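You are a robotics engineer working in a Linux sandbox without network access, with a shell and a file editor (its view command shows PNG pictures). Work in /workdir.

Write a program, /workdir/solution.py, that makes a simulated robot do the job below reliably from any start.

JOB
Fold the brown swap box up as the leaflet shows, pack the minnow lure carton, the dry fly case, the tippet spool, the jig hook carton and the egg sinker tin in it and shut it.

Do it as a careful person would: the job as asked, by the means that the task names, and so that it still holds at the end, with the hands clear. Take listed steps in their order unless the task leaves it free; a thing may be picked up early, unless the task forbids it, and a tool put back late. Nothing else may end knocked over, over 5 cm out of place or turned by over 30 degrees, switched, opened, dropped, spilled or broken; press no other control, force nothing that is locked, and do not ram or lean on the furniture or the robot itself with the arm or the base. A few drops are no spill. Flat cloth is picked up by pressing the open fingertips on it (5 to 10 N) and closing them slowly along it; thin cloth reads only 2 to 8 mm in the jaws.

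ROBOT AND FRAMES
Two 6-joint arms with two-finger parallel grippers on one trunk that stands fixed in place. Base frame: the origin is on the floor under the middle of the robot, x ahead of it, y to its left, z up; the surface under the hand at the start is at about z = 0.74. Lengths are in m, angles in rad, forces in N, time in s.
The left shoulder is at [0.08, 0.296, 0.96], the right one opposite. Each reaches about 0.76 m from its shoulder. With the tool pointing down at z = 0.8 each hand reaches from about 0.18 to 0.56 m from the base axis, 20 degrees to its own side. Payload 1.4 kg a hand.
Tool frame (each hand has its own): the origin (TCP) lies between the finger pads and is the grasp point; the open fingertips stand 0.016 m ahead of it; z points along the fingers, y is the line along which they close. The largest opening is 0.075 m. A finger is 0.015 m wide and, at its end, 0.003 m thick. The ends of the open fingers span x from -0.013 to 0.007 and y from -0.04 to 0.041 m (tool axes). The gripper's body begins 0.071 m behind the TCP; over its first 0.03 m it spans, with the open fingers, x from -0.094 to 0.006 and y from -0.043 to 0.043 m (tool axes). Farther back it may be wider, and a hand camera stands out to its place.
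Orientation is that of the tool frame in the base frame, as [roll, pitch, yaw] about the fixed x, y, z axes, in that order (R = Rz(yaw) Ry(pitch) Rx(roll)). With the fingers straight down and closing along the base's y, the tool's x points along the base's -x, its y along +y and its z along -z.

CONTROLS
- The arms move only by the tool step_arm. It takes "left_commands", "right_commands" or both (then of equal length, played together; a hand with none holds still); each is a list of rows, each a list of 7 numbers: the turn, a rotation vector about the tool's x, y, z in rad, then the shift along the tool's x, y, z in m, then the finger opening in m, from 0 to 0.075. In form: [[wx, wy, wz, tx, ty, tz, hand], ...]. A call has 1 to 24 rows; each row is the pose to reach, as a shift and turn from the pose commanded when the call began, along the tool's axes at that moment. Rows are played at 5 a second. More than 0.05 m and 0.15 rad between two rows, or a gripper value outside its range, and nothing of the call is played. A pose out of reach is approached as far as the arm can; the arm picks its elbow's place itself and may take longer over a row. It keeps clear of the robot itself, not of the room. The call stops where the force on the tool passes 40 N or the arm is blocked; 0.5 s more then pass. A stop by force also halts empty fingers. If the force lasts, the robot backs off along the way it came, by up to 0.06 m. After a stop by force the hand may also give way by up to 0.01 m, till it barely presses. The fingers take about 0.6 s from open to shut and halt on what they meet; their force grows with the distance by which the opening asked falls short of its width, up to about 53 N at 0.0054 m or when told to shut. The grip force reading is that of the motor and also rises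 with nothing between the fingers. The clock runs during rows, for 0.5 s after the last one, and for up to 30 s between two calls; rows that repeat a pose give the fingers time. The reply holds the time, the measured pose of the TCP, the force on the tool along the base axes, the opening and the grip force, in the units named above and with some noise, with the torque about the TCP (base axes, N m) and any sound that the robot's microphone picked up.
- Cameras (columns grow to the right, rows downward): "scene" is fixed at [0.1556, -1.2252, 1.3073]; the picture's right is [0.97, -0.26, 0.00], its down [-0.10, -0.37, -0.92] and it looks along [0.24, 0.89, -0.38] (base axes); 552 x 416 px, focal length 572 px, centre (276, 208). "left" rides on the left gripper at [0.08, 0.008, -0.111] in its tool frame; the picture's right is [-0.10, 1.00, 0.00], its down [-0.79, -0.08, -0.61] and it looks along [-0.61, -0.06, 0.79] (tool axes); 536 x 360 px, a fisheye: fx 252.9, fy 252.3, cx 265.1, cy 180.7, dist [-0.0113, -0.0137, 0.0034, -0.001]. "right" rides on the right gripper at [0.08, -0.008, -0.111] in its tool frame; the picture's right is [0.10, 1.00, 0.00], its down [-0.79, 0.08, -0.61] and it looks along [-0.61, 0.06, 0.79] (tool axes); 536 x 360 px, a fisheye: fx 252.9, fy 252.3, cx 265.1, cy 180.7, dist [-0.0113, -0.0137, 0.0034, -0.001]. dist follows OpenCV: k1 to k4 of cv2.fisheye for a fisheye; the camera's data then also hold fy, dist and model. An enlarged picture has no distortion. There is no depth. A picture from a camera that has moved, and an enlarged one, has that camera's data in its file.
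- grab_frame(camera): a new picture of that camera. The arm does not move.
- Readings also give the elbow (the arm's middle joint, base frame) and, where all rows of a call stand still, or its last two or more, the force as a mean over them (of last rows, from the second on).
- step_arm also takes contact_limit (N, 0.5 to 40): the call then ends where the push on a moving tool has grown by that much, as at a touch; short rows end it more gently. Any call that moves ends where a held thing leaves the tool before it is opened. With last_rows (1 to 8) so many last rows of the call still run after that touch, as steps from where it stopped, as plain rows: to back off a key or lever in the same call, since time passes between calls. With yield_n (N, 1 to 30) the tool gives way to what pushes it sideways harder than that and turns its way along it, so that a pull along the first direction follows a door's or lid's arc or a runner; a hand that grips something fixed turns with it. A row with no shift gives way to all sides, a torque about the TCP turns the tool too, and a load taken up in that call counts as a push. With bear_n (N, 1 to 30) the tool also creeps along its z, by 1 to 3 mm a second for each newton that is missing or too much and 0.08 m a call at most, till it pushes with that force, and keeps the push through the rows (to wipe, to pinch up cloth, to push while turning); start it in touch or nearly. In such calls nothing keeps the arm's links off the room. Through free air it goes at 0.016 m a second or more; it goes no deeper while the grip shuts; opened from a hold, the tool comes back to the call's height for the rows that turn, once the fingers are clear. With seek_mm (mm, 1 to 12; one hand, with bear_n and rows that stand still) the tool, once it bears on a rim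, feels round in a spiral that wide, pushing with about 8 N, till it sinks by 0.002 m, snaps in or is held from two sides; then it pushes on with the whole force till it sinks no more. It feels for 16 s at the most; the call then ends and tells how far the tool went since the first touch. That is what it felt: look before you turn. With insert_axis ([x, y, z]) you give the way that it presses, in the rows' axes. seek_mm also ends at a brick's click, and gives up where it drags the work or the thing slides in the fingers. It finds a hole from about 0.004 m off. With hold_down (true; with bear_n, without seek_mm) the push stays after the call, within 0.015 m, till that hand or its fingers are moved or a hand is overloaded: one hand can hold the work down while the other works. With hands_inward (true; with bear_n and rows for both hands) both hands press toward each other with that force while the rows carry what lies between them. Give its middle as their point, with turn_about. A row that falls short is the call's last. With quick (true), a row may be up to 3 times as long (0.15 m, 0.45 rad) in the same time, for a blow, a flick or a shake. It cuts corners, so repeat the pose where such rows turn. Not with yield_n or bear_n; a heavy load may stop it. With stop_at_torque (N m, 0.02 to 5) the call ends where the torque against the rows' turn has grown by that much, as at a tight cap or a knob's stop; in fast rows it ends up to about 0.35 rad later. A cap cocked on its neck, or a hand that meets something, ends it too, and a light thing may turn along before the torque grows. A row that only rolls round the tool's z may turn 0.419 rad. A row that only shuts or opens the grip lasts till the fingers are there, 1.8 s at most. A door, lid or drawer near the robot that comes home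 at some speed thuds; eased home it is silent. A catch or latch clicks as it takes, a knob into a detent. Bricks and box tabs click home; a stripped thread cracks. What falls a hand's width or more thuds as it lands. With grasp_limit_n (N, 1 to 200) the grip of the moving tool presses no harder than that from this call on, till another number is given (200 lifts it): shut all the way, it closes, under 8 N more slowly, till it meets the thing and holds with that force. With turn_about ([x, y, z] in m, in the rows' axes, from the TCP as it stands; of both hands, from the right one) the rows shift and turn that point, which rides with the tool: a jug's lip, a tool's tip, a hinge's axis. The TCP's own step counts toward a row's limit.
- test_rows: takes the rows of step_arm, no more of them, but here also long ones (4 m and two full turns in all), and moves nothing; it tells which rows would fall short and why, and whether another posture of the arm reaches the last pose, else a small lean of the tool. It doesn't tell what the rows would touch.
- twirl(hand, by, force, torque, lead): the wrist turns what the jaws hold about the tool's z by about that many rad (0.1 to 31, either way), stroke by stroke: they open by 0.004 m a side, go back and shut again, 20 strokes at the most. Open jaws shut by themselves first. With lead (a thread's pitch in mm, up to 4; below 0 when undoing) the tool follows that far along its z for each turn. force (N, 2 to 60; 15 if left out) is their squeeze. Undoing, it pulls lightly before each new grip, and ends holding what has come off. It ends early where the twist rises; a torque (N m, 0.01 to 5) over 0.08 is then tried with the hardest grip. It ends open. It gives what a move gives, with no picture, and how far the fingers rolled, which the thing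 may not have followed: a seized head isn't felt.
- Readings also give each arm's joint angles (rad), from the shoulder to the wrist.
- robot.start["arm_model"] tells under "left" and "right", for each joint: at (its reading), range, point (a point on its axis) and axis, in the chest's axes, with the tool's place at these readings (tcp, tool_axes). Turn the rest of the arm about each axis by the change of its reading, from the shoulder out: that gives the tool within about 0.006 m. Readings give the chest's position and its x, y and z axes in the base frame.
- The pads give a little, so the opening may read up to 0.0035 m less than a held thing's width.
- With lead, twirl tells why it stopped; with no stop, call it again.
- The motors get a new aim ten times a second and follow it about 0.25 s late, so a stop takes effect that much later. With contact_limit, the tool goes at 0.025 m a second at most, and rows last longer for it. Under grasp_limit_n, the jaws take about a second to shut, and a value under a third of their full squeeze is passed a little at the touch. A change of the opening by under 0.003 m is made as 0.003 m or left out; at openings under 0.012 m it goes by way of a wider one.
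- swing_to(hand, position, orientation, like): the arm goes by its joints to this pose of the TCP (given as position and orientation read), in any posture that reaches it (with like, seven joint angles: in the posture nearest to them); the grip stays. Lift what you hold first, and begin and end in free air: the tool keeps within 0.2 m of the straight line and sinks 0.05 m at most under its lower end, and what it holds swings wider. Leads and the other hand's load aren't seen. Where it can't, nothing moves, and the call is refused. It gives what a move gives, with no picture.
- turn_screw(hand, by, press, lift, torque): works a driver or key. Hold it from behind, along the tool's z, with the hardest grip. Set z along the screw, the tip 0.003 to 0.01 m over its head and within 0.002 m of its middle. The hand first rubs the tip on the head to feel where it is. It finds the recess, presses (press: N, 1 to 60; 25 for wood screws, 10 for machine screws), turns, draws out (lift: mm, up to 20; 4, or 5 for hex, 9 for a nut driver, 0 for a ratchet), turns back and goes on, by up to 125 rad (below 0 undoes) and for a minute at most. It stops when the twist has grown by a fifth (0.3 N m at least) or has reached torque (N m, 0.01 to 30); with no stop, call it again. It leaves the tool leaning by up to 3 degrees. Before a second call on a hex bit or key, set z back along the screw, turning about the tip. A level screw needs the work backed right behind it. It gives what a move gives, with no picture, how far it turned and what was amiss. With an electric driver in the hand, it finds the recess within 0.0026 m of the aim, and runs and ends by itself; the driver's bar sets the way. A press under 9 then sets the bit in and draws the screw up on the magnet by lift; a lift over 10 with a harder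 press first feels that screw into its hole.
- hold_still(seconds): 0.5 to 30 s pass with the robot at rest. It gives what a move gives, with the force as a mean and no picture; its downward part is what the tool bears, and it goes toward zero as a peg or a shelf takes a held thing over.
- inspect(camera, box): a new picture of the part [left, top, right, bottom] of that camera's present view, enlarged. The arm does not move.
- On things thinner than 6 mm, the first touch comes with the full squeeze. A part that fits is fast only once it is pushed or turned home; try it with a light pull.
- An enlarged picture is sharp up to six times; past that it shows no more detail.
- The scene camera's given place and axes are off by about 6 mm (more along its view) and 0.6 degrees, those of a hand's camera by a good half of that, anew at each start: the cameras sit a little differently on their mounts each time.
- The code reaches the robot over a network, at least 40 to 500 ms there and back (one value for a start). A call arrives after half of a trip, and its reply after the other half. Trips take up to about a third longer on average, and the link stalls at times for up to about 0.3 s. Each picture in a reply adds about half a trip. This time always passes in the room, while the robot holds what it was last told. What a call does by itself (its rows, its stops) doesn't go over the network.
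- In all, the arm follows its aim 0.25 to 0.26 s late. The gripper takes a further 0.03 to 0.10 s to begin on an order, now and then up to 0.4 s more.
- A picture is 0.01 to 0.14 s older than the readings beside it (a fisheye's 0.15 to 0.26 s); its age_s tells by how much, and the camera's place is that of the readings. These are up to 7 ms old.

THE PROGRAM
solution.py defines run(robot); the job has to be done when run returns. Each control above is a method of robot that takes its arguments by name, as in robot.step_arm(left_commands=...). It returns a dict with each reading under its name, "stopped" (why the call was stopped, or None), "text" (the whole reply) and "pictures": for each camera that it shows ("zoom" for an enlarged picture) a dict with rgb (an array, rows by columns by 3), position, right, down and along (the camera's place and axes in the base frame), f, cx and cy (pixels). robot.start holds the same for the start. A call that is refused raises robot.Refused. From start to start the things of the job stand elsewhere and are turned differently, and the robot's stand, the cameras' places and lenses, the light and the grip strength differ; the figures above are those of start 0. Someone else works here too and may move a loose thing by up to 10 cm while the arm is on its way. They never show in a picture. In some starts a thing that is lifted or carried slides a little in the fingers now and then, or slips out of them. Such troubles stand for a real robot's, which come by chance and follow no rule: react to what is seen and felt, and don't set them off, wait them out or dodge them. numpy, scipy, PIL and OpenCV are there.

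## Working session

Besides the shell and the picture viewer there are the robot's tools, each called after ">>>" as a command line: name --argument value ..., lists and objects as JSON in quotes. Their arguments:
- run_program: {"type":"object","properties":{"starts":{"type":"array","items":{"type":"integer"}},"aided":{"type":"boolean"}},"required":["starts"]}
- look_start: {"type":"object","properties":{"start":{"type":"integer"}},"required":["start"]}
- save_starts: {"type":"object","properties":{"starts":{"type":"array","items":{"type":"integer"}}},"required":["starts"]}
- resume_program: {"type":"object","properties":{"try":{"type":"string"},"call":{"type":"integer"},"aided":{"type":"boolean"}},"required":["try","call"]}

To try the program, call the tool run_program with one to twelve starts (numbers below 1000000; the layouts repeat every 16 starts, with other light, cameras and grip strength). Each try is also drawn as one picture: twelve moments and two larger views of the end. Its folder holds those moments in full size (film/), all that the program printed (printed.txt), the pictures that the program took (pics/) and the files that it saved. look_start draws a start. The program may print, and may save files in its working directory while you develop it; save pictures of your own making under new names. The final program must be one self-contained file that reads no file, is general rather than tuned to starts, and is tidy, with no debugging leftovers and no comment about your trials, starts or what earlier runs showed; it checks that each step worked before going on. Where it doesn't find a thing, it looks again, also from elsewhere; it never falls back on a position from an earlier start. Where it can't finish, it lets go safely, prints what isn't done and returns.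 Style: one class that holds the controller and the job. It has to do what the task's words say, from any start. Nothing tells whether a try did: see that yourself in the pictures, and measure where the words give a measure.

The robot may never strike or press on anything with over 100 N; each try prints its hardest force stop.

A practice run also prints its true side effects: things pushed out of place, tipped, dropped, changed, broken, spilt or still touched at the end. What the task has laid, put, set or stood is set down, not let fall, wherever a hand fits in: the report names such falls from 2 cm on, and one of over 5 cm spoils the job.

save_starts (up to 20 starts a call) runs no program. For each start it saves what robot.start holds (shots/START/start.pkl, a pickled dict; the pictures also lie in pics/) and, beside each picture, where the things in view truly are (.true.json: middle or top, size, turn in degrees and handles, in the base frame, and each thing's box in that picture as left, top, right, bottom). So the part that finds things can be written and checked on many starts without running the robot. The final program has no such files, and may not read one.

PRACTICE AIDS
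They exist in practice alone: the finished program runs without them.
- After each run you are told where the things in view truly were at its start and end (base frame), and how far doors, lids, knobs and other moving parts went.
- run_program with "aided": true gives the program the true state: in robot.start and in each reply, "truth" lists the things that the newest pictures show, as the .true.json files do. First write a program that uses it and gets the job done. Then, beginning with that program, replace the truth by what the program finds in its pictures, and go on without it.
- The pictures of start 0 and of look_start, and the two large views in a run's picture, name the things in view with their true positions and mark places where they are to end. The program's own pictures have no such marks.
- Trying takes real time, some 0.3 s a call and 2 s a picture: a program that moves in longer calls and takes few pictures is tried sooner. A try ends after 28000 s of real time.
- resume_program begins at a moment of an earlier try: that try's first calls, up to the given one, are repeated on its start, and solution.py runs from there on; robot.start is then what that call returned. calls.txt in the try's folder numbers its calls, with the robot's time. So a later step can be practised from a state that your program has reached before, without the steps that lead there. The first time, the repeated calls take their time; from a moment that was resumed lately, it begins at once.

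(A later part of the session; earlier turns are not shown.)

```bash
cd /workdir && cat src/c_fold.py
```

```text
    # ------------------------------------------------------------------ holding and shifting

    def crease(self, name, along=0.0, **angles):
        """A point on a crease, its axis, and where its panel points when flat and when folded square;
        the other creases stand as they are, or at the angles given."""
        panel = PANELS[name]
        R, t = panel_frames([math.radians(angles.get(key, self.angle(key))) for key in NAMES])[panel.parent]
        point, R = self.world(R @ (panel.pivot + along * np.abs(panel.axis)) + t, R)
        axis, up = R @ panel.axis, R[:, 2]
        crease = SimpleNamespace(point=point, axis=axis, out=np.cross(up, axis), up=up)
        crease.radial = lambda angle: cos(angle) * crease.out + sin(angle) * up
        crease.onward = lambda angle: cos(angle) * up - sin(angle) * crease.out
        return crease

    def facing(self, R):
        """Tool axes of the box frame in the base frame."""
        return self.box_frame()[1] @ R

    def press(self, hand, spot, turns, force, gap=0.0):
        """Come down on a spot of the box and bear on it."""
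        def paths():
            for R in turns:
                yield [pose(self.world(spot) + rise * UP, self.facing(R), gap, -push * UP)
                       for rise, push in ((0.075, 0), (0.012, 0), (0, 1), (0, 1), (0, force))]

        poses = self.approach(hand, paths)
        self.move(hand, *poses[:2])
        self.move(hand, *poses[2:4], step=0.004)
        self.move(hand, poses[4])

    def hold(self, hand):
        """Pin the base to the table with the shut fingertips, from the hand's own side, unless they pin it."""
        way, y, force = (-1, 0.05, 28) if hand == "left" else (1, -0.045, 20)
        if not self.arms[hand].wrench.any():
            self.withdraw(*HANDS)
            self.press(hand, (0, y, 0.001), [lean(way * heading, tilt, way * roll) for heading, tilt, roll in (
                (80, 35, 80), (70, 35, 45), (65, 36, 20), (60, 40, 0))], force)

    def lift_off(self, hand, gap=None):
        """Stop pushing, open the fingers if asked to, and rise."""
        self.move(hand, pose())
        if gap:
            self.move(hand, pose(gap=gap), pose())
        self.move(hand, pose(self.tool(hand)[0] + 0.06 * UP))

    def withdraw(self, *hands):
        """Take hands off the box and out of the way."""
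        for hand in hands:
            arm = self.arms[hand]
            grips = arm.grip == 0 and arm.gap > 0.001
            if grips or arm.wrench.any():
                self.lift_off(hand, 0.03 if grips else None)
        for hand in hands:
            if np.linalg.norm(self.tool(hand)[0] - PARK[hand]) > 0.03:
                self.swing(hand, pose(PARK[hand], DOWN, 0))

    def carried(self, hand, origin, turn, force=(0, 0, 0)):
        """The pose of a hand that the box follows, for the box to stand at another place."""
        (p, R), (here, facing) = self.aimed(hand), self.box_frame()
        return pose(origin + turn @ facing.T @ (p - here), turn @ facing.T @ R, force=force)

    def placed(self, x, y, yaw):
        self.x[[0, 1, 5]] = x, y, math.radians(yaw)
        self.loosen(0.006, 2)

    def drag(self, x):
        """Slide the blank toward or away from the robot with two fingertips on its base, unless it is there."""
        goal = vec(x, self.home[1] - 0.003, self.x[2])
        for _ in range(4):
            if np.linalg.norm(goal - self.x[:3]) < 0.014 and abs(self.x[5]) < 0.09:
                return
            self.withdraw("left")
            if self.arms["right"].wrench.any():
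                self.lift_off("right")
            self.press("right", (0, -0.01, 0.002), [lean(0, tilt) for tilt in (5, 20, 35)], 8, 0.07)
            push = 2.5 * unit(goal - self.x[:3]) - 8 * UP
            self.move("right", pose(force=push), self.carried("right", goal, rz(0), push), step=0.008)
            self.lift_off("right")
            self.placed(*goal[:2], 0)
            self.look("right")
        raise Failed("the blank does not slide")

    def grip(self, hand, spot, turns, least):
        """Take an upright wall between the fingers and pin the box down with it."""
        def paths():
            for R in turns:
                yield [pose(self.world(spot) + rise * UP, self.facing(R), 0.034, -push * UP)
                       for rise, push in ((0.075, 0), (0.035, 0), (0, 0), (0, 18))]

        for _ in range(3):
            poses = self.approach(hand, paths)
            self.move(hand, *poses[:2])
            self.reach(hand, poses[2], step=0.01, within=0.002)
            self.move(hand, pose(gap=0), pose(), pose())
            if self.arms[hand].gap > least:
                self.move(hand, pose(force=-18 * UP))
                return
            self.lift_off(hand, 0.034)
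        raise Failed("the %s hand gets no hold on the box" % hand)

    def arrange(self, hand, yaws, reach=0.05, **work):
        """Slide the tray, by the wall that a hand grips, to where the paths that are to follow have room to spare,
        and pin it down again. The yaws (the first is preferred) and the reach toward the goods limit the choice.
        Tells how much there is to spare."""
        arm, state, (x0, y0) = self.arms[hand], self.x.copy(), self.home[:2]
        here, q = vec(*state[:2], math.degrees(state[5])), arm.q
        usual = vec(0.41, min(y0 + reach, -0.1), yaws[0])
        places = {(np.clip(x, x0 - 0.1, x0 + 0.05), y0 + reach - y, yaw)
                  for x in (0.385, 0.41, 0.435, 0.46) for y in (0, 0.03, 0.06, 0.09) for yaw in yaws}
        costs = sorted((np.linalg.norm((place - usual) * (0.05, 0.05, 0.0002)), place) for place in places)
        if min(yaws) - 5 < here[2] < max(yaws) + 5 and here[1] < y0 + reach + 0.005 and here[0] > 0.38:
            costs.insert(0, (0, tuple(here)))
        best = (-np.inf, here)
        for cost, (x, y, yaw) in costs:
            if best[0] > 0.015 - cost:
                break
            held = self.carried(hand, vec(x, y, state[2]), rz(yaw))
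            spare = self.best_fit(hand, [[held]])[0]
            arm.q, self.x[[0, 1, 5]] = self.solve(hand, held.p, held.R)[0], (x, y, math.radians(yaw))
            for worker, paths in work.items():
                if spare - cost > best[0]:
                    spare = min(spare, self.best_fit(worker, paths(), 0.015)[0])
            arm.q, self.x = q, state.copy()
            if spare - cost > best[0]:
                best = min(spare, 0.0151) - cost, vec(x, y, yaw)
        self.remark("arrange", round(best[0], 3), best[1].round(3))
        if np.abs(best[1] - here).max() > 1e-6:
            way = [self.carried(hand, vec(x, y, state[2]), rz(yaw)) for x, y, yaw in np.linspace(here, best[1], 5)]
            self.move(hand, *way, pose(force=-18 * UP), step=0.008)
            self.placed(*best[1])
        return best[0]

    # ------------------------------------------------------------------ sides and ears

    def pinch(self, name, end):
        """Raise a side that lies on the table: one finger stands on the base, the other grips the side's edge
        against it, and the hand rolls about the first."""
        inset, length, weight = 0.026, 0.043, 26

        def path(outer, along):
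            crease, start = self.crease(name, along), max(0.0, self.angle(name))

            def straddle(span, roll, force, gap=None, rise=0.0):
                R = axes(-crease.onward(roll), outer * crease.radial(roll))
                return pose(crease.point - inset * crease.out + rise * UP, R, gap or span, -force * UP, at=(0, -outer * span / 2, 0))

            span, bite = inset + length * cos(start), length * sin(start)
            wide = min(OPEN, span + 0.006)
            poses = [straddle(wide, 0, 0, rise=0.045), straddle(wide, 0, 0, rise=0.012 + bite), straddle(wide, -3, 0, rise=0.008),
                     straddle(wide, -3, 1), straddle(wide, -3, weight), straddle(span, -3, weight, span - 0.025)]
            for angle in np.linspace(start, end, 9)[1:]:
                x, z = inset + length * cos(angle), length * sin(angle) - CARD
                span = math.sqrt(x * x + z * z - bite * bite)
                roll = math.degrees(math.atan2(z, x) - math.atan2(bite, span))
                poses.append(straddle(span, roll, weight, span - 0.025))
            return poses + [straddle(wide, 0.3 * roll, weight / 2), straddle(wide, 0, 0, rise=0.002), poses[0]]

        first = 1 if name == "sideF" else -1
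        poses = self.approach("right", lambda: (path(outer, along) for along in (-0.055, -0.03) for outer in (first, -first)))
        self.reach("right", *poses[1:3], step=0.01)
        self.move("right", poses[3], poses[3], step=0.003)
        self.move("right", poses[4], step=0.003)
        if self.move("right", *[poses[5]] * 6, step=0.003, grasp_limit_n=14):
            self.move("right", *poses[6:-3], step=0.003)
            self.probe("right", "pinch")
            self.move("right", *poses[-3:-1], step=0.004)
        self.move("right", poses[-1], grasp_limit_n=200)

    def lift_side(self, name):
        """Pinch a side up till a finger gets under it."""
        for _ in range(7):
            start = self.angle(name)
            if start > 13:
                return
            self.pinch(name, 26 if start < 4 else 42)
            self.look("right", **{name: (start + 7, 7)})
        raise Failed("a side does not come off the table")

    def touch(self, crease, R, angle, force=0.0, bite=0.011):
        """The pose in which the shut fingers bear on a side's outer face at an angle, pushing it on."""
        radial, onward = crease.radial(angle), crease.onward(angle)
        finger = R[:, 2] - crease.axis * (R[:, 2] @ crease.axis)
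        share, finger = np.linalg.norm(finger), unit(finger)
        face, shape = np.cross(crease.axis, -finger), fingertip(bite) @ R.T
        if finger @ onward > 0:
            tip = crease.point + (0.043 - bite) * radial - (CARD / 2 + (shape[:4] @ onward).max()) * onward
            return pose(tip, R, 0, force * onward)
        tip = crease.point + 0.043 * radial - CARD / 2 * onward + bite * share * finger - (shape[4:] @ face).max() * face
        tip[2] = max(tip[2], self.x[2] + 0.004)
        push = unit(onward + 2 * face)
        return pose(tip, R, 0, force * push / max(0.45, push @ onward))

    def side_turns(self, hand, crease):
        """Tool axes that lay the back of a finger against a side, leaning away from the other hand, best first."""
        way = -1 if hand == "left" else 1
        for heading, tilt, roll, sway in ((90, 30, 90, 15), (90, 30, 90, 5), (75, 30, 75, 5), (75, 30, 75, -5), (75, 42, 75, 0),
                                          (60, 30, 60, -5), (72, 45, 0, 0), (64, 52, 0, 0), (55, 52, 0, 0)):
            yield rot(crease.axis * -math.radians(sway)) @ self.facing(lean(way * heading, tilt, way * roll))

    def overfold(self, name):
        """Push a side that stands off the table far past square, and keep it there till the crease has set."""
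        def paths():
            crease, start = self.crease(name, -0.055), self.angle(name)
            for R in self.side_turns("right", crease):
                outside, done = self.touch(crease, R, start).p + 0.008 * crease.out, self.touch(crease, R, 70)
                yield [*[pose(outside + rise * UP, R, 0) for rise in (0.05, 0.01, 0)],
                       *[self.touch(crease, R, angle, 1.5 + angle / 50, np.interp(angle, (90, 130), (0.011, 0.008)))
                         for angle in np.linspace(start, 135, 16)], self.touch(crease, R, 146, 14, 0.008),
                       self.touch(crease, R, 130, 2, 0.008), self.touch(crease, R, 100), done, pose(done.p + 0.05 * UP)]

        poses = self.approach("right", paths)
        self.move("right", *poses[:2])
        self.move("right", *poses[2:-4], step=0.003)
        self.robot.hold_still(seconds=20)
        self.probe("right", "overfold")
        self.move("right", *poses[-4:], step=0.008)

    def square_side(self, hand, name, along):
        """Nudge a side that has sagged outward upright again."""
        def paths():
            crease, start = self.crease(name, along), min(self.angle(name), 85) - 15
            for R in self.side_turns(hand, crease):
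                poses = [self.touch(crease, R, angle, force) for angle, force in ((start, 0), (85, 1), (96, 2), (start, 0))]
                above = pose(poses[0].p + 0.05 * UP, R, 0)
                yield [above, *poses, above]

        self.move(hand, *self.approach(hand, paths), step=0.007)
        self.look(hand, **{name: (88, 3)})

    def stand_blank(self, side):
        """Slide the blank to where the hands have room at its far side, clear of the leaflet, or at its near side."""
        x0, y0, _ = self.home
        self.drag(max(x0 - 0.095, min(0.4 + 0.25 * min(0, y0 + 0.19), x0 + 0.02) if side == "F" else 0.395))

    def fold_sides(self):
        self.withdraw("left")
        self.calibrate("right")
        if np.linalg.norm(self.x[:3] - self.home) < 0.03:
            self.home = self.x[:3].copy()
        if self.home[0] > 0.43:
            self.drag(self.home[0])
            self.lift_side("sideN")
        self.stand_blank("F")
        self.withdraw("right")
        self.calibrate("left")
        self.withdraw("left")
        self.lift_side("sideN")
        self.lift_side("sideF")
        for k in "FN":
            for _ in range(4):
                self.stand_blank(k)
                self.hold("left")
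                self.overfold("side" + k)
                self.look("right", **{"side" + k: (75, 25), "fear" + k: (-15, 8), "bear" + k: (-15, 8)})
                if self.angle("side" + k) > 80:
                    break
            else:
                raise Failed("a side does not stay up")

    def fold_ear(self, hand, name):
        """Swing an ear in with the shut fingers, and past square so that it stays."""
        def path(heading, tilt, roll, sway):
            crease = self.crease(name, -0.005 * np.sign(PANELS[name].pivot[0]))
            inward, start = unit(crease.up * (1, 1, 0)), min(self.angle(name), 60) - 18

            def against(angle, force=0.0, off=0.0, rise=0.0):
                radial, onward = crease.radial(angle), crease.onward(angle)
                R = rot(np.cross(inward, UP) * math.radians(sway) * cos(angle)) @ self.facing(lean(heading, tilt, roll))
                shape = fingertip(0.023 / -R[2, 2]) @ R.T
                weights = np.exp((shape @ onward - (shape @ onward).max()) / 0.003)
                radius = np.interp(angle, (50, 115), (0.044, 0.031)) - weights @ shape @ radial / weights.sum()
                tip = crease.point + radius * radial + rise * UP - (CARD / 2 + off + (shape @ onward).max()) * onward
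                return pose(tip, R, 0, force * onward)

            return [*[against(start, 0, 0.008, rise) for rise in (0.06, 0.02, 0)],
                    *[against(angle, 1.2) for angle in np.linspace(start, 142, 12)],
                    *[against(angle) for angle in (118, 94, 70)], against(70, rise=0.07)]

        way, side = -1 if hand == "left" else 1, "side" + name[-1]
        turns = [(85, 30, 85, 12), (80, 30, 80, 6), (75, 35, 75, 0), (65, 35, 65, 0)]
        turns += [(55, 30, 55, 0)] if side == "sideN" else [(75, 35, 0, 0), (72, 45, 0, 0), (66, 52, 0, 0), (55, 52, 0, 0)]
        for _ in range(4):
            self.stand_blank("F" if name == "fearF" else "N")
            self.hold(OTHER[hand])
            poses = self.approach(hand, lambda: (path(way * heading, tilt, way * roll, sway) for heading, tilt, roll, sway in turns))
            self.move(hand, *poses[:2])
            self.move(hand, *poses[2:-4], step=0.006)
            self.robot.hold_still(seconds=15)
            self.probe(hand, "ear")
            self.move(hand, *poses[-4:], step=0.01)
            self.look(hand, **{name: (70, 38), side: (self.angle(side) - 3, 3)})
            if self.angle(name) > 77:
                return
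        raise Failed("an ear does not stay in")

    def fold_ears(self):
        for hand, name in (("right", "bearN"), ("right", "bearF"), ("left", "fearN"), ("left", "fearF")):
            self.fold_ear(hand, name)
        self.square_side("left", "sideF", 0.05)
        self.withdraw("left")
        self.lift_off("right")

    # ------------------------------------------------------------------ the front wall

    def on_panel(self, name, point, **angles):
        """Where a point of the flat blank comes to lie, and its panel's normal, if some creases had other angles."""
        R, t = panel_frames([math.radians(angles.get(key, self.angle(key))) for key in NAMES])[name]
        point, R = self.world(R @ point + t, R)
        return point, R[:, 2]

    def grip_side(self):
        self.grip("right", (-0.1015, -0.025, 0.0135), [lean(90, tilt, 90) for tilt in (36, 30, 20, 10)], 0.001)
        self.expect("sideN", 90, 1)

    def under_front(self, R, angle, radius, force=0.0, ahead=0.0):
        """The pose in which the shut fingers lift the front wall from outside."""
        crease = self.crease("front")
        tip = crease.point + radius * crease.radial(angle) - 0.002 * crease.onward(angle) + ahead * crease.out
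        return pose(tip, R, 0, force * crease.onward(angle))

    def raise_front(self):
        """Lift the blank by its near side, get a finger under the front wall and raise it."""
        def paths():
            for pitch in (0, 10, 20, 30):
                R = self.facing(rx(-40) @ ry(-pitch) @ DOWN)
                yield [self.under_front(R, 38, 0.155), self.under_front(R, 19, 0.124), self.under_front(R, 18, 0.07),
                       *[self.under_front(R, angle, np.interp(angle, (18, 60), (0.075, 0.05)), 0.5 + angle / 40) for angle in range(25, 96, 10)],
                       self.under_front(R, 60, 0.06), self.under_front(R, 60, 0.07, ahead=0.05)]

        poses = self.approach("left", paths)
        spot, R = self.aimed("right")
        self.move("left", *poses[:2])
        self.move("right", pose(), pose(spot + 0.04 * UP, rot(self.crease("front").axis * 0.12) @ R), step=0.01)
        self.move("left", poses[2], step=0.01)
        self.probe("left", "under")
        self.move("right", pose(spot, R), pose(force=-20 * UP), step=0.008)
        self.move("left", *poses[3:-2], step=0.005)
        self.probe("left", "upright")
        self.move("left", *poses[-2:], step=0.012)
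        self.look("left", front=(42, 17), top=(3, 3), inner=(2, 3))

    def roll_paths(self):
        """Ways to stand the front wall up and turn its upper part over the ears, between the fingers."""
        def over(bend):
            top = np.interp(bend, (0, 20, 105, 150, 180), (0, 10, 95, 97, 80))
            tip, normal = self.on_panel("inner", vec(0, np.interp(bend, (50, 100), (0.157, 0.16)), 0), front=90, top=top, inner=bend - top)
            tilt, ahead = np.interp(bend, (0, 70, 90, 130, 170), (40, 35, 28, 18, 0)), self.box_frame()[1][:, 1]
            gap = np.interp(bend, (15, 60), (0, 1)) * (np.interp(bend, (60, 80), (0.094, 0.083)) - self.local(tip)[1]) / cos(tilt)
            force = np.interp(bend, (0, 30), (2, 6)) * normal if bend < 65 else \
                -np.interp(bend, (100, 120, 150), (6, 7, 3)) * UP - np.interp(bend, (60, 80, 120, 150), (0, 4, 4, 1)) * ahead
            return pose(tip, self.facing(rx(-tilt) @ ry(-pitch) @ DOWN), gap, force, finger=-1)

        start = min(self.angle("front"), 80)
        for pitch in (0, 10, 20, 30, 38):
            R = self.facing(rx(-40) @ ry(-pitch) @ DOWN)
            yield [self.under_front(R, start, 0.075, ahead=0.045),
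                   *[self.under_front(R, angle, radius, force) for angle, radius, force in (
                       (start, 0.06, 0), (start / 2 + 45, 0.052, 1.5), (95, 0.05, 2.9), (86, 0.05, 0.5), (86, 0.074, 0.5))],
                   *map(over, range(0, 181, 10)), pose(self.world((0, 0.078, 0.03)), self.facing(rx(10) @ ry(-pitch) @ DOWN))]

    def roll_front(self):
        poses = self.approach("left", self.roll_paths)
        self.move("left", *poses[:6], step=0.006)
        self.follow("left", poses[6:13])
        self.follow("left", poses[13:20], limit=14, guided=self.box_frame()[1][:, 1])
        for target in poses[20:-1]:
            self.move("left", target, step=0.005)
            self.trace("left", target.force)
        return poses[-2].R

    def lock_front(self, R):
        """Squeeze the two walls together and work the inner one down till its tabs click."""
        across = self.box_frame()[1][:, 0]
        for tilt in (0, 5, 8, 5, 10, 5):
            spot = self.world((0, 0.078, 0.01))
            self.move("left", pose(spot, rot(across * math.radians(tilt)) @ R, 0), *[pose(force=-8 * UP)] * 5)
            self.probe("left", "squeeze")
            self.move("left", pose(R=R), pose(spot, gap=0.02), pose())
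            if self.clicked:
                break
        self.lift_off("left", 0.03)

    def fold_front(self):
        self.clicked = False
        for _ in range(5):
            if self.arms["right"].gap < 0.001 or not self.arms["right"].wrench.any():
                self.lift_off("right", 0.034)
                self.grip_side()
            if self.angle("front") < 30:
                self.raise_front()
                continue
            self.withdraw("left")
            if self.arrange("right", (0, -10, -20), 0.07, left=self.roll_paths) < 0:
                self.lift_off("right", 0.034)
                self.grip_side()
                self.arrange("right", (0, -10, -20), 0.07, left=self.roll_paths)
            self.lock_front(self.roll_front())
            if self.clicked:
                break
            self.look("left", front=(65, 12), top=(55, 20), inner=(55, 25))
        else:
            raise Failed("the front wall does not lock")
        for name, angle in dict(front=90, top=81, inner=98, fearF=90, fearN=90, sideF=89.5, sideN=89.5).items():
            self.expect(name, angle, 0.5)
        self.withdraw("right")
        self.press("left", (0, 0.078, 0.045), [lean(-45, tilt, -80) for tilt in (10, 25, 40)], 22)
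        self.lift_off("left")
```

```bash
cd /workdir && cat src/d_lid.py; cat dev/harness.py dev/common.py exp/f1.py; cat lg.sh ms.sh
```

```text
    # ------------------------------------------------------------------ back wall, wings and flap

    def grip_front(self):
        """Have the left hand hold the tray by its double front wall, unless it does."""
        arm, spot = self.arms["left"], vec(-0.05, 0.078, 0.016)
        self.withdraw("right")
        if arm.grip > 0 or arm.gap < 0.005 or np.linalg.norm(self.local(self.tool("left")[0]) - spot) > 0.025:
            if arm.wrench.any() or arm.grip == 0 < arm.gap - 0.001:
                self.lift_off("left", 0.03)
            self.grip("left", spot, [lean(0, tilt) for tilt in (25, 32, 40, 15)], 0.005)

    def back_paths(self):
        """Ways to get a finger under the lid's end and swing the back wall up with it."""
        def under(angle, force=1.5, radius=0.19):
            tip = crease.point + radius * crease.radial(angle) - 0.004 * crease.onward(angle)
            return pose(tip, R, 0, force * crease.onward(angle))

        crease = self.crease("back")
        low = crease.point + 0.25 * crease.out + 0.014 * UP
        for heading in (80, 70, 60, 50, 40):
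            R = self.facing(rz(heading - 90) @ rx(60) @ DOWN)
            yield [pose(low + 0.08 * UP, R, 0), pose(low), pose(low - 0.05 * crease.out), under(15, radius=0.2), under(25, radius=0.2),
                   *map(under, range(35, 96, 10)), *[under(angle, 0) for angle in (90, 70, 45)], under(35, 0, 0.25)]

    def raise_back(self):
        """Lift the tray so that the lid comes off the table, and swing the back wall up."""
        poses = self.approach("right", self.back_paths)
        spot, R = self.aimed("left")
        self.reach("right", poses[1], within=0.003)
        self.move("left", pose(), pose(spot + 0.035 * UP, rot(self.crease("back").axis * 0.05) @ R), step=0.01)
        self.move("right", *poses[2:5], step=0.012)
        self.probe("right", "arc")
        self.move("left", pose(spot, R), pose(force=-18 * UP), step=0.008)
        self.move("right", *poses[5:-4], step=0.012)
        self.robot.hold_still(seconds=15)
        self.probe("right", "up")
        self.move("right", *poses[-4:], step=0.02)
        self.look("right", back=(33, 16), lid=(18, 14), flap=(-3, 3))

    def fold_back(self):
        for _ in range(3):
            if self.angle("back") + self.angle("lid") < 30:
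                self.grip_front()
                self.arrange("left", (0, -8, -15), right=self.back_paths)
                self.raise_back()
        if self.angle("back") + self.angle("lid") < 30:
            raise Failed("the back wall does not come up")
        self.stand_for_lid()
        self.stand_lid_up()
        self.robot.hold_still(seconds=15)
        self.probe("right", "stood")
        steps = np.linspace(1, -0.1, 10)
        self.together({"right": [self.raising(t, max(0, 6 * t - 3), 0.01 * (1 - t)) for t in steps],
                       "left": [self.backing(max(0, 4 * t - 2), 0.015 * (t < 0.2)) for t in steps]})
        self.move("right", self.raising(-0.1, off=0.05), step=0.012)
        self.lift_off("left")
        self.look("left", "right", back=(50, 7), lid=(22, 7))

    def twist(self, name, yaws, paths, rest):
        """Take a wing or the flap by its faces and turn it in about its crease, so far that it stays."""
        for _ in range(4):
            self.grip_front()
            self.arrange("left", yaws, right=paths)
            self.look(back=(self.angle("back"), 3), lid=(self.angle("lid"), 3))
            poses = self.approach("right", paths)
            self.reach("right", poses[1], step=0.015, within=0.002)
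            self.move("right", *[poses[2]] * 3)
            self.probe("right", "gripped")
            if self.arms["right"].gap > 0.001:
                self.move("right", *poses[3:-4], step=0.008)
                self.robot.hold_still(seconds=15)
                self.probe("right", "twisted")
                held = self.arms["right"].gap > 0.001
                self.move("right", *poses[-4:], step=0.015)
                if held:
                    self.expect(name, rest, 2)
                    return
            else:
                self.move("right", poses[1], poses[0], step=0.015)
            self.look("right", **{name: (30, 22)})
        raise Failed("a wing or the flap does not fold")

    def wing_path(self, name, slant, lead):
        crease, start = self.crease(name, -0.043), self.angle(name) + lead
        down = unit(self.crease(name, 0.01).point - self.crease(name).point)

        def at(angle, gap, back=0.0):
            radial = crease.radial(angle)
            z = cos(slant) * down - sin(slant) * radial
            return pose(crease.point + 0.021 * radial - back * z, axes(z, np.cross(radial, z)), gap)

        wide = 0.04 + 0.0006 * lead
        return [at(start, wide, 0.08), at(start, wide), *[at(angle, 0) for angle in (*np.linspace(start, 150, 10), 120, 90)],
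                at(90, 0.02), at(90, 0.02, 0.08)]

    def flap_path(self, slant, along):
        start, lid, across = max(self.angle("flap"), 5), self.angle("lid"), self.box_frame()[1][:, 0]
        give = np.clip(self.angle("back") + lid - 44, 0, 34)

        def at(angle, gap, back=0.0, strain=0.0):
            crease = self.crease("flap", along, lid=lid - give * strain)
            z = sin(slant) * across - cos(slant) * crease.radial(angle)
            return pose(crease.point + 0.013 * crease.radial(angle) - back * z, axes(z, np.cross(across, z)), gap, -1.5 * strain * crease.up)

        return [at(start, 0.045, 0.06), at(start, 0.045), *[at(start + (115 - start) * t, 0, 0, min(1, 2 * t)) for t in np.linspace(0, 1, 11)],
                at(92, 0, 0, 0.7), at(69, 0, 0, 0.4), at(69, 0.03, 0, 0.4), at(69, 0.03, 0.06, 0.4)]

    def fold_wings(self):
        for name in ("wingF", "wingN"):
            self.twist(name, (-50, -60, -70, -40), lambda: (self.wing_path(name, slant, lead) for lead in (0, 20) for slant in (20, 10, 0)), 89)
        self.twist("flap", (0, -10, -20, -30, -40), lambda: (self.flap_path(slant, along) for slant in (30, 40, 48) for along in (-0.02, 0.03)), 63)
        self.stand_for_lid()

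    # ------------------------------------------------------------------ shutting

    def astride(self, lid, press, heel, gap=0.07):
        """The pose with one fingertip low on the upright back wall and the other on the lid, and their two pushes."""
        crease = self.crease("lid", 0, back=90)
        low = crease.point - 0.0145 * crease.out - CARD / 2 * crease.up
        surface = crease.point - CARD / 2 * crease.onward(lid)
        along = (low - surface) @ crease.radial(lid)
        high = surface + (along + math.sqrt(along ** 2 + gap ** 2 - (low - surface) @ (low - surface))) * crease.radial(lid)
        y = unit(high - low)
        R = axes(np.cross(y, -crease.axis), y)
        meet = high + crease.onward(lid) * (high - low)[2] / sin(lid)
        return pose(meet, R, gap, press * crease.onward(lid) + heel * crease.up, at=(meet - (low + high) / 2) @ R)

    def on_flap(self, R, lid, flap, push=0.0, drag=0.0, off=0.0):
        """The pose in which the shut fingers bear on the flap's outer face, the back wall being upright."""
        crease = self.crease("flap", 0, back=90, lid=lid)
        spot = crease.point + 0.02 * crease.radial(flap) - (CARD / 2 + off) * crease.onward(flap)
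        return pose(spot, R, 0, -push * self.box_frame()[1][:, 1] - drag * UP, at=(0, -0.003, 0))

    def backing(self, force=0.0, off=0.0, rise=0.0):
        """The pose in which the left fingers back the front wall."""
        return pose(self.world((0, 0.085 + off, 0.03 + rise)), self.facing(rz(15) @ rx(-55) @ DOWN), 0, self.facing(vec(0, -force, 0)))

    def raising(self, t, force=0.0, off=0.0):
        """The pose in which a right finger has pushed the lid part of the way from its rest to an upright back wall."""
        back, lid = self.angle("back"), self.angle("lid")
        crease, angle = self.crease("lid", 0, back=back + (90 - back) * t), lid + (max(40, lid) - lid) * t
        spot = crease.point + 0.057 * crease.radial(angle) - CARD / 2 * crease.onward(angle) + self.facing(vec(0, -off, 0))
        return pose(spot, self.astride(40, 0, 0).R, np.clip(0.02 + 0.1 * t, 0.02, 0.07), force * crease.onward(angle), finger=1)

    def flap_paths(self):
        for tilt, pitch in ((22, 0), (22, 15), (28, 25)):
            R = self.facing(rx(-tilt) @ ry(-pitch) @ DOWN)
            yield [self.on_flap(R, 72, 65), self.on_flap(R, 72, 112, 12), self.backing(off=0.03, rise=0.06), self.backing(3)]

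    def stand_for_lid(self):
        """Slide the tray to where both hands can work on the lid, and let go of it."""
        self.grip_front()
        self.arrange("left", (0, -10, -20, -30, -40), left=self.flap_paths, right=lambda: [[
            self.raising(0, off=0.05), self.raising(0.5, 2), self.astride(40, 3, 0), self.astride(72, 4.5, 10.5), self.astride(83, 6.5, 0)]])
        self.lift_off("left", 0.03)

    def stand_lid_up(self):
        """Push the back wall upright with the right hand, while the left backs the tray."""
        self.swing("right", self.raising(0, off=0.05))
        self.approach("left", lambda: [[self.backing(off=0.03, rise=0.06), self.backing()]])
        self.reach("left", self.backing(off=0.012), self.backing(off=0.001), step=0.01)
        self.move("right", self.raising(0, off=0.05), self.raising(0, off=0.008), step=0.01)
        steps = np.linspace(0, 1, 13)
        self.together({"right": [self.raising(t, 3 * t) for t in steps], "left": [self.backing(2 * t) for t in steps]})
        self.probe("right", "raised")

    def bring_lid_over(self):
        """Take the lid nearly down with one finger, while the other keeps the back wall upright."""
        steps, lid = np.linspace(0, 1, 13), max(40, self.angle("lid"))
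        self.together({"right": [self.astride(lid + (72 - lid) * t, 3 + 1.5 * t, 2 * min(1, 3 * t)) for t in steps],
                       "left": [self.backing(2 + min(1, 3 * t)) for t in steps]})
        self.together({"right": [self.astride(72, 4.5, 0)] * 2, "left": [self.backing()] * 2})
        self.probe("right", "over")
        self.move("left", self.backing(off=0.025), step=0.012)

    def tuck_flap(self):
        """Bend the flap in over the front wall and take it down behind it."""
        flap, steps = self.angle("flap"), np.linspace(0, 1, 7)
        R = self.first_fit("left", self.flap_paths())[0].R
        self.move("left", self.on_flap(R, 72, flap, off=0.025), step=0.012)
        self.reach("left", self.on_flap(R, 72, flap, off=0.003), step=0.008)
        self.together({"right": [self.astride(72, 4.5, 10.5 * t) for t in np.linspace(0, 1, 13)],
                       "left": [self.on_flap(R, 72, flap + (112 - flap) * t, 12.5 * t) for t in np.linspace(0, 1, 13)]})
        self.probe("left", "bent")
        self.together({"right": [self.astride(72 + 9 * t, 4.5, 10.5) for t in steps],
                       "left": [self.on_flap(R, 72 + 9 * t, 112 - 7 * t, 12.5, 3) for t in steps]})
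        self.probe("left", "tucked")
        self.together({"right": [self.astride(81 + 2 * t, 4.5 + 2 * t, 10.5 * (1 - t)) for t in steps],
                       "left": [self.on_flap(R, 81, 105 - 30 * t, 12.5 * max(0, 1 - 1.3 * t)) for t in steps]})
        self.move("right", self.astride(82, 2, 0))
        self.move("left", pose(self.world((0, 0.095, 0.1))), step=0.012)
        self.lift_off("right")
        for name, angle in dict(back=86, lid=82, flap=85).items():
            self.expect(name, angle, 2)
        self.withdraw("right")

    def shut(self):
        for _ in range(3):
            self.look(back=(self.angle("back"), 3), lid=(self.angle("lid"), 3))
            self.stand_lid_up()
            self.bring_lid_over()
            self.tuck_flap()
            self.look("left", back=(86, 2), lid=(80, 8), flap=(85, 9))
            if self.angle("back") + self.angle("lid") > 168:
                self.press("left", (0, 0.068, 0.046), [lean(0, tilt) for tilt in (5, 20, 35)], 7, 0.018)
                self.robot.hold_still(seconds=20)
                self.probe("left", "home")
                self.lift_off("left")
                self.look("left", back=(88, 1.5), lid=(91, 3), flap=(87, 1))
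                self.withdraw("left")
                if abs(self.angle("back") + self.angle("lid") - 180) < 4:
                    return
            self.withdraw("left")
            self.look(back=(60, 12), lid=(50, 14), flap=(68, 3))
        raise Failed("the lid does not stay shut")


import pickle, base64, zlib, time, traceback
np.set_printoptions(suppress=True, linewidth=200)
RECS = []
LOG = open('log.txt', 'w')
def log(*a):
    print(*a, file=LOG, flush=True)
class Counter:
    def __init__(s, r, n):
        s.r = r; s.n = n; s.start = r.start; s.Refused = r.Refused; s.truth = {}; s.t = 0; s.pics = 0; s.last = r.start
        s.eat(r.start)
    def eat(s, r):
        for t in r.get('truth') or []:
            s.truth[t['name'].replace('brown swap box ', '')] = dict(t, n=s.n)
    def __getattr__(s, k):
        f = getattr(s.r, k)
        def g(**a):
            s.n += 1
            r = f(**a); s.eat(r); s.t = r.get('time_s', s.t)
            if 'left_position' in r: s.last = r
            txt = r['text']
            if r.get('stopped'): log('#', s.n, 'STOP', r['stopped'][:90])
            odd = [l for l in txt.split('\n') if not l.startswith(('time_s', 'left_', 'right_', 'chest', 'left joints', 'right joints', 'truth', 'stops so far', 'stopped in')) and l.strip()]
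            odd = [l for l in odd if 'joints allow' not in l and len(l) > (0 if k not in ('inspect', 'grab_frame') else 90)]
            if odd: log('#', s.n, 'TEXT', [l[:260] for l in odd])
            return r
        return g
class Dev(BoxPacker):
    def __init__(s, robot):
        s.raw = robot
        if CHECK:
            d = pickle.loads(zlib.decompress(base64.b85decode(CHECK)))
            s.robot = Counter(robot, d.pop('n')); s.robot.truth = d.pop('truth'); s.__dict__.update(d)
            for a in s.arms.values(): rest_pose(a)
            s.__dict__.setdefault('home', vec(.4, -.09, TABLE)); s.__dict__.setdefault('clicked', False)
        else:
            BoxPacker.__init__(s, Counter(robot, 0))
    def note(s, reply):
        for h, a in s.arms.items():
            RECS.append((h, a.q_sent.copy(), a.q.copy(), a.force.copy(), vec(*reply[h + '_wrist_torque']), s.robot.n, a.gap, a.wrench.copy()))
    def rec(s, h):
        a = s.arms[h]; RECS.append((h, a.q_sent.copy(), a.q.copy(), a.force.copy(), vec(*s.robot.last[h + '_wrist_torque'])))
        pickle.dump(RECS, open('recs.pkl', 'wb'))
    def mark(s, name):
        s.send({'right': [(s.arms['right'].q_sent, s.arms['right'].grip)]})
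        d = {k: v for k, v in s.__dict__.items() if k not in ('robot', 'raw')}
        d['n'] = s.robot.n; d['truth'] = s.robot.truth
        pickle.dump(d, open('ck_%s.pkl' % name, 'wb')); log('MARK', name, s.robot.n, s.robot.t)
    def show(s, h, tag='', finger=0):
        p = s.finger(h, finger); a = s.arms[h]
        log('#', s.robot.n, tag, h, 't', s.robot.t, 'tip', (s.local(p) * 1e3).round(1), 'miss', (s.miss(h) * 1e3).round(1), np.degrees(unrot(s.tool(h)[1] @ s.aimed(h)[1].T)).round(1), 'F', a.force, 'gap', a.gap, 'grip', s.robot.last[h + '_grip_force'])
    def angles(s, tag=''):
        T = s.robot.truth; n = max(t['n'] for t in T.values()) if T else 0
        b = T.get('brown swap box')
        log('   ', tag, ' '.join('%s %.0f' % (TN.get(k, k), t['now']) for k, t in sorted(T.items()) if 'now' in t and t['n'] == n and abs(t['now']) > .6), b and (b['centre'], b['yaw'], b['tilt']))
    def snap(s, tag='', at=(0, 0, .02), half=.2):
        if not hasattr(s, 'scenepic'):
            s.scenepic = {k: v for k, v in s.robot.grab_frame(camera='scene')['pictures']['scene'].items() if k != 'rgb'}
        pic = s.scenepic
        Q = (s.world(at) - pic['position']) @ np.c_[pic['right'], pic['down'], pic['along']]
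        u, v = project(pic, Q); w = half * pic['f'] / Q[2]
        r = s.robot.inspect(camera='scene', box=[int(max(0, u - w)), int(max(0, v - w * .75)), int(min(552, u + w)), int(min(416, v + w * .75))])
        cv2.imwrite('s_%04d_%s.jpg' % (s.robot.n, tag), r['pictures']['zoom']['rgb'][:, :, ::-1])
        s.angles(tag)
    def match(s, views, span):
        tag = '%04d' % s.robot.n; x0 = s.x.copy()
        pickle.dump(dict(views=[{k: v for k, v in view.__dict__.items() if k not in ('rgb', 'edges')} for view in views], x=s.x, P=s.P, truth=s.robot.truth, n=s.robot.n, arms=s.arms, span=span), open('m_%s_%d.pkl' % (tag, span * 1000), 'wb'))
        s.counts = []; r = BoxPacker.match(s, views, span)
        for view in views: cv2.imwrite('o_%s_%s.jpg' % (tag, view.camera), overlay(s, view))
        T = {TN[k]: t['now'] for k, t in s.robot.truth.items() if k in TN and t['n'] >= s.robot.n - 2}
        d = s.x - x0
        log('  look', tag, '%.2f' % r, ' '.join('%d/%d' % tuple(c) for c in s.counts[-len(views):]), 'span %d' % (span * 1000) if span > .02 else '', 'd %.0f %.0f %.0f' % (d[0] * 1e3, d[1] * 1e3, np.degrees(d[5])), 'at %.0f %.0f %.0f' % (s.x[0] * 1e3, s.x[1] * 1e3, np.degrees(s.x[5])),
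            ' '.join('%s %.0f/%s' % (k, s.angle(k), '%.0f' % T[k] if k in T else '?') for k in NAMES[1:] if abs(s.angle(k) - T.get(k, s.angle(k))) > 4 or abs(d[6 + NAMES.index(k)]) > .035))
        return r
    def fit_box(s, view, least=.5):
        c = BoxPacker.fit_box(s, view, least); s.__dict__.setdefault('counts', []).append(c)
        if least > .6: log('  fit', s.robot.n, view.camera, c)
        return c
    def view(s, camera, pic):
        v = BoxPacker.view(s, camera, pic); v.x0 = s.x.copy(); return v
def overlay(b, view, k=1.5):
    im = cv2.resize(view.pic['rgb'][:, :, ::-1], None, fx=k, fy=k, interpolation=cv2.INTER_CUBIC)
    e = b.edge_profiles(view, 2.5)
    for uv, sc, sp in zip(e.uv, e.score, e.spread):
        j = sc.argmax(); ok = sc[j] > 5 and abs(e.d[j]) < sp + .25
        cv2.circle(im, tuple(np.round(((uv + .5) * k - .5) * 4).astype(int)), 5, (0, 255, 0) if ok else (0, 0, 255), -1, cv2.LINE_AA, 2)
    return im
def run(robot):
    b = Dev(robot)
    try:
        main(b)
    except Exception:
        log(traceback.format_exc()); print(traceback.format_exc()[-600:])
    pickle.dump(RECS, open('recs.pkl', 'wb'))

TN = {'front wall': 'front', 'wall top': 'top', 'inner wall': 'inner', 'back wall': 'back', 'lid': 'lid', 'lid flap': 'flap'}
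for _a, _k in (('right', 'N'), ('left', 'F')):
    TN.update({_a + ' side': 'side' + _k, _a + ' front ear': 'fear' + _k, _a + ' back ear': 'bear' + _k, _a + ' lid wing': 'wing' + _k})
def _probe(s, hand, tag):
    s.show(hand, tag)
    if tag in SNAPS: s.snap(tag, s.local(s.tool(hand)[0]), .15)
Dev.probe = _probe
def _trace(s, h, force):
    a = s.arms[h]
    log('  >', s.robot.n, (s.local(s.finger(h, -1)) * 1e3).round(), 'miss', (s.miss(h) * 1e3).round(), 'ff', force.round(1), 'gap', a.gap, s.robot.last[h + '_grip_force'])
Dev.trace = _trace
Dev.remark = lambda s, *a: None if a[0] == 'fit' and a[2] > 0 else log('  remark', *a)
STEPS = ['find', 'fold_sides', 'fold_ears', 'fold_front', 'fold_back', 'fold_wings', 'pack', 'shut']
def steps(b, last='shut', skip=()):
    for k in STEPS[getattr(b, 'done', 0):STEPS.index(last) + 1]:
        log('=====', k)
        if k not in skip: getattr(b, k)()
        b.done = STEPS.index(k) + 1; b.mark(k)
SNAPS = ('overfold', 'ear', 'under', 'upright', 'squeeze', 'arc', 'up', 'raised', 'stood', 'twisted', 'over', 'bent', 'tucked', 'home')
def main(b):
    steps(b, skip=['pack'])
#!/bin/sh
# lg.sh run start [regex] [width]
d=$(ls -d runs/$1_start$2); grep -v '^  >' $d/log.txt | grep -v '^ *File\|^ *[~^]*$\|^    [a-z]' | grep -- "${3:-.}" | sed 's/  */ /g' | cut -c1-${4:-170}
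d=$(ls -d runs/*/ | tail -1); python3 mont.py v/a.png ${2:-4} ${3:-0.55} $(ls $d/s_*.jpg | grep -E "${1:-.}" | head -12)
```

```bash
cd /workdir && sh lg.sh 050 7 | tail -n +14 | head -60; echo; sh lg.sh 050 15 | head -70
```

```text
 look 0036 0.97 133/140 122/122 d -15 1 -0 at 353 -245 -0 
 look 0040 0.97 143/150 130/130 d -0 1 -0 at 353 -244 -0 
 look 0049 0.97 133/140 120/120 d -14 1 -0 at 355 -245 -0 
 fit 53 left [184. 184.]
 fit 56 left [128. 128.]
 fit 60 left [ 98. 104.]
# 61 TEXT ["left hand out of reach, approached as far as the arm can: row 17 (row 17: the arm would meet the robot's body; short by 0.007 m and 0.087 rad)"]
 fit 65 left [181. 181.]
 remark fit right 0.0
 look 0071 0.97 146/153 92/92 d 1 -0 0 at 355 -244 -0 
 remark fit right 0.0
 look 0075 0.97 148/155 95/95 d -1 -1 -0 at 355 -244 -0 
 remark fit right -0.0
 look 0079 0.97 145/152 89/89 d 0 1 0 at 355 -243 -0 
 remark fit right 0.0
# 84 TEXT ["right hand out of reach, approached as far as the arm can: row 2 (row 2: the arm would meet the robot's body; short by 0.008 m and 0.035 rad)"]
# 86 TEXT ["right hand out of reach, approached as far as the arm can: row 4 (row 4: the arm would meet the robot's body; short by 0.006 m and 0.035 rad)"]
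 look 0091 0.97 146/153 92/92 d -0 0 0 at 355 -243 -0 sideN 1/1
 remark fit right -0.0
 look 0095 0.97 146/153 91/91 d -0 -0 0 at 355 -243 -0 
 remark fit right -0.0
# 98 TEXT ["right hand out of reach, approached as far as the arm can: row 2 (row 2: the arm would meet the robot's body; short by 0.008 m and 0.035 rad)"]
# 100 TEXT ["right hand out of reach, approached as far as the arm can: row 4 (row 4: the arm would meet the robot's body; short by 0.007 m and 0.035 rad)"]
 look 0105 0.97 146/153 96/96 d -1 0 0 at 354 -243 -0 sideN 1/1
 remark fit right -0.001
 look 0109 0.97 149/156 95/95 d 0 -1 0 at 354 -244 0 
 remark fit right -0.001
 look 0114 0.97 149/156 100/100 d 0 1 0 at 354 -243 0 
 remark fit right -0.0
 look 0118 0.97 149/156 100/100 d 0 -1 -0 at 354 -244 0 
 remark fit right -0.0
# 126 TEXT ["right hand out of reach, approached as far as the arm can: row 2 (row 2: the arm would meet the robot's body; short by 0.007 m and 0.017 rad)"]
# 128 TEXT ["right hand out of reach, approached as far as the arm can: row 3 (row 3: the arm would meet the robot's body; short by 0.003 m and 0.017 rad)"]
 look 0133 0.97 149/156 101/101 d 0 -0 -0 at 355 -244 0 sideN 2/1
 remark fit right -0.0
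 look 0137 0.97 149/156 102/102 d -0 1 0 at 354 -243 0 
 remark fit right -0.0
 look 0141 0.97 149/156 101/101 d 0 -1 -0 at 355 -244 -0 
 remark fit right -0.0
 look 0146 0.97 149/156 93/93 d 0 1 0 at 355 -243 0 
 remark fit right 0.0
 look 0151 0.97 149/156 101/101 d -0 -0 -0 at 354 -244 0 
 remark fit right -0.0
# 157 TEXT ["right hand out of reach, approached as far as the arm can: row 2 (row 2: the arm would meet the robot's body; short by 0.008 m and 0.035 rad)"]
# 159 TEXT ["right hand out of reach, approached as far as the arm can: row 4 (row 4: the arm would meet the robot's body; short by 0.007 m and 0.035 rad)"]
 look 0164 0.93 148/157 90/99 d 0 -0 0 at 354 -244 0 sideN 19/1
 look 0168 0.97 139/147 98/98 d 1 2 -0 at 355 -242 0 sideN 3/?
# 175 pinch right t 220.0 tip [ 99.4 -58.1 4.5] miss [-8.4 -3.2 -5.1] [-1. 1.5 0.3] F [-2.4 0.4 24.8] gap 0.0432 grip 0.0
 look 0180 0.97 139/147 97/97 d 3 -1 -0 at 359 -243 -0 sideF -0/0
 look 0184 0.97 142/150 98/98 d -0 -0 -0 at 358 -243 -0 
# 192 pinch right t 238.5 tip [ 99.1 -58.4 3.8] miss [-8.7 -3.5 -5.7] [-1.1 1.6 0.1] F [-0.6 1.1 24.1] gap 0.0475 grip 0.1
 look 0197 0.97 142/149 96/96 d 2 0 0 at 361 -243 -0 sideF 0/0
 look 0201 0.97 147/154 100/100 d -0 0 -0 at 360 -243 -0 
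# 211 pinch right t 258.7 tip [ 98.9 -59. 4.6] miss [-9. -4. -4.9] [-0.9 1.3 0.6] F [ 2. 0.8 23.6] gap 0.0502 grip 0.1
 look 0216 0.97 142/149 96/96 d 2 0 0 at 362 -243 0 sideF 0/0
 look 0220 0.97 144/151 98/98 d 0 -1 -0 at 362 -243 -0 
# 230 pinch right t 279.4 tip [ 99.6 -58.2 4.9] miss [-8.3 -3.3 -4.5] [-1. 1.3 0.4] F [-0.5 1.2 22.4] gap 0.0472 grip 0.0
 look 0235 0.97 143/150 97/97 d 2 0 -0 at 365 -243 -0 sideF 0/0
 look 0239 0.97 152/159 98/98 d 1 -0 0 at 365 -243 -0 
# 249 pinch right t 299.6 tip [ 98.3 -57.4 4.4] miss [-9.6 -2.5 -5.2] [-1. 1.4 0.5] F [-0.2 0.9 23.5] gap 0.0469 grip 0.0

===== find
 fit 0 right [202. 202.]
 fit 0 scene [219. 221.]
MARK find 1 1.0
===== fold_sides
 fit 5 right [158. 158.]
 fit 8 right [142. 142.]
 fit 11 right [99. 99.]
 fit 15 right [143. 143.]
 fit 18 right [169. 169.]
 fit 21 right [124. 124.]
 fit 24 right [114. 114.]
 fit 28 left [175. 175.]
 fit 31 left [174. 174.]
 fit 34 left [122. 122.]
 fit 38 left [181. 196.]
 fit 41 left [185. 189.]
 fit 44 left [174. 174.]
 fit 47 left [140. 140.]
 look 0052 0.99 191/193 93/93 d -1 2 0 at 393 -91 -0 
# 62 pinch right t 103.8 tip [-108.5 -51.3 7.8] miss [-0.6 3.8 -1.6] [1. 0.2 0.5] F [-3.8 -0.5 25.8] gap 0.0637 grip 11.6
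 look 0067 0.99 195/197 94/94 d -0 -2 -0 at 393 -92 -0 
 look 0071 0.99 194/196 94/94 d -0 0 0 at 393 -92 -0 
# 81 pinch right t 126.8 tip [-107.2 -53.2 9.4] miss [-1.6 1.8 -1.7] [0.2 0.4 0.3] F [-2.5 0.1 24.7] gap 0.0612 grip 9.9
 look 0086 0.99 200/202 92/92 d -1 -0 -0 at 392 -93 -0 sideN 18/18
 look 0091 0.99 213/215 99/99 d -1 -0 0 at 391 -93 -0 
# 99 pinch right t 153.3 tip [104.6 -58.5 4. ] miss [-3.2 -3.5 -5.3] [-0.2 0.6 0.4] F [ 3.8 -0.1 22.1] gap 0.0652 grip 10.7
 look 0104 0.99 210/212 92/92 d 3 0 -0 at 394 -93 -0 
 look 0108 0.99 214/216 94/94 d -0 -0 0 at 394 -93 -0 
# 118 pinch right t 176.3 tip [101.8 -57.8 5.6] miss [-3.7 -2.8 -5.4] [-0.4 0.5 -0.1] F [ 3.3 0.4 20.1] gap 0.0598 grip 8.8
 look 0123 1.00 213/214 95/95 d 1 0 -0 at 395 -92 -0 
 look 0129 0.99 223/225 188/190 d -0 0 -0 at 395 -92 -1 
 look 0136 0.97 209/211 100/107 d 3 -2 0 at 398 -94 -0 
# 140 overfold right t 236.9 tip [ 74.4 -54.4 20.9] miss [-1.1 0.6 -4.7] [-0.4 -0.1 0.3] F [13. 1.8 5.5] gap 0.0 grip 38.7
 look 0146 0.96 292/302 91/96 d -3 1 -1 at 395 -93 -1 sideF 84/86 fearF -10/-10 bearF -11/-10
 look 0150 0.96 265/277 179/185 d 0 1 -0 at 395 -92 -1 
# 154 overfold right t 280.3 tip [-113.6 -76.1 6.1] miss [-38.4 -20.4 -19.5] [-4.3 7.7 -0.5] F [-11.6 -1.4 5.3] gap 0.0 grip 39.4
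 look 0159 0.79 262/298 165/242 d 19 3 9 at 414 -90 8 sideN 40/22 fearN -10/0 bearN -14/0
 look 0166 0.91 315/348 175/188 d 1 -3 0 at 415 -93 8 sideN 40/22 bearN -14/0
 look 0175 0.91 275/314 169/174 d 14 1 7 at 409 -91 7 sideN 40/22 fearN -10/0 bearN -14/0
 look 0179 0.92 307/343 182/189 d -1 1 0 at 408 -90 8 sideN 41/22 bearN -14/0
 look 0188 0.91 273/314 166/169 d 10 1 7 at 405 -90 7 sideN 41/22 fearN -10/0 bearN -14/0
 look 0192 0.91 303/339 176/189 d -1 -1 -0 at 404 -91 7 sideN 41/22 bearN -14/0
 look 0201 0.90 268/315 170/173 d 8 1 7 at 403 -91 7 sideN 41/22 fearN -10/0 bearN -14/0
 look 0205 0.90 296/337 174/187 d 0 0 -0 at 403 -91 7 sideN 41/22 bearN -14/0
 look 0214 0.90 269/315 166/170 d 6 1 7 at 401 -91 7 sideN 41/22 fearN -10/0 bearN -14/0
Traceback (most recent call last):
<run_path>.Failed: the blank does not slide
```

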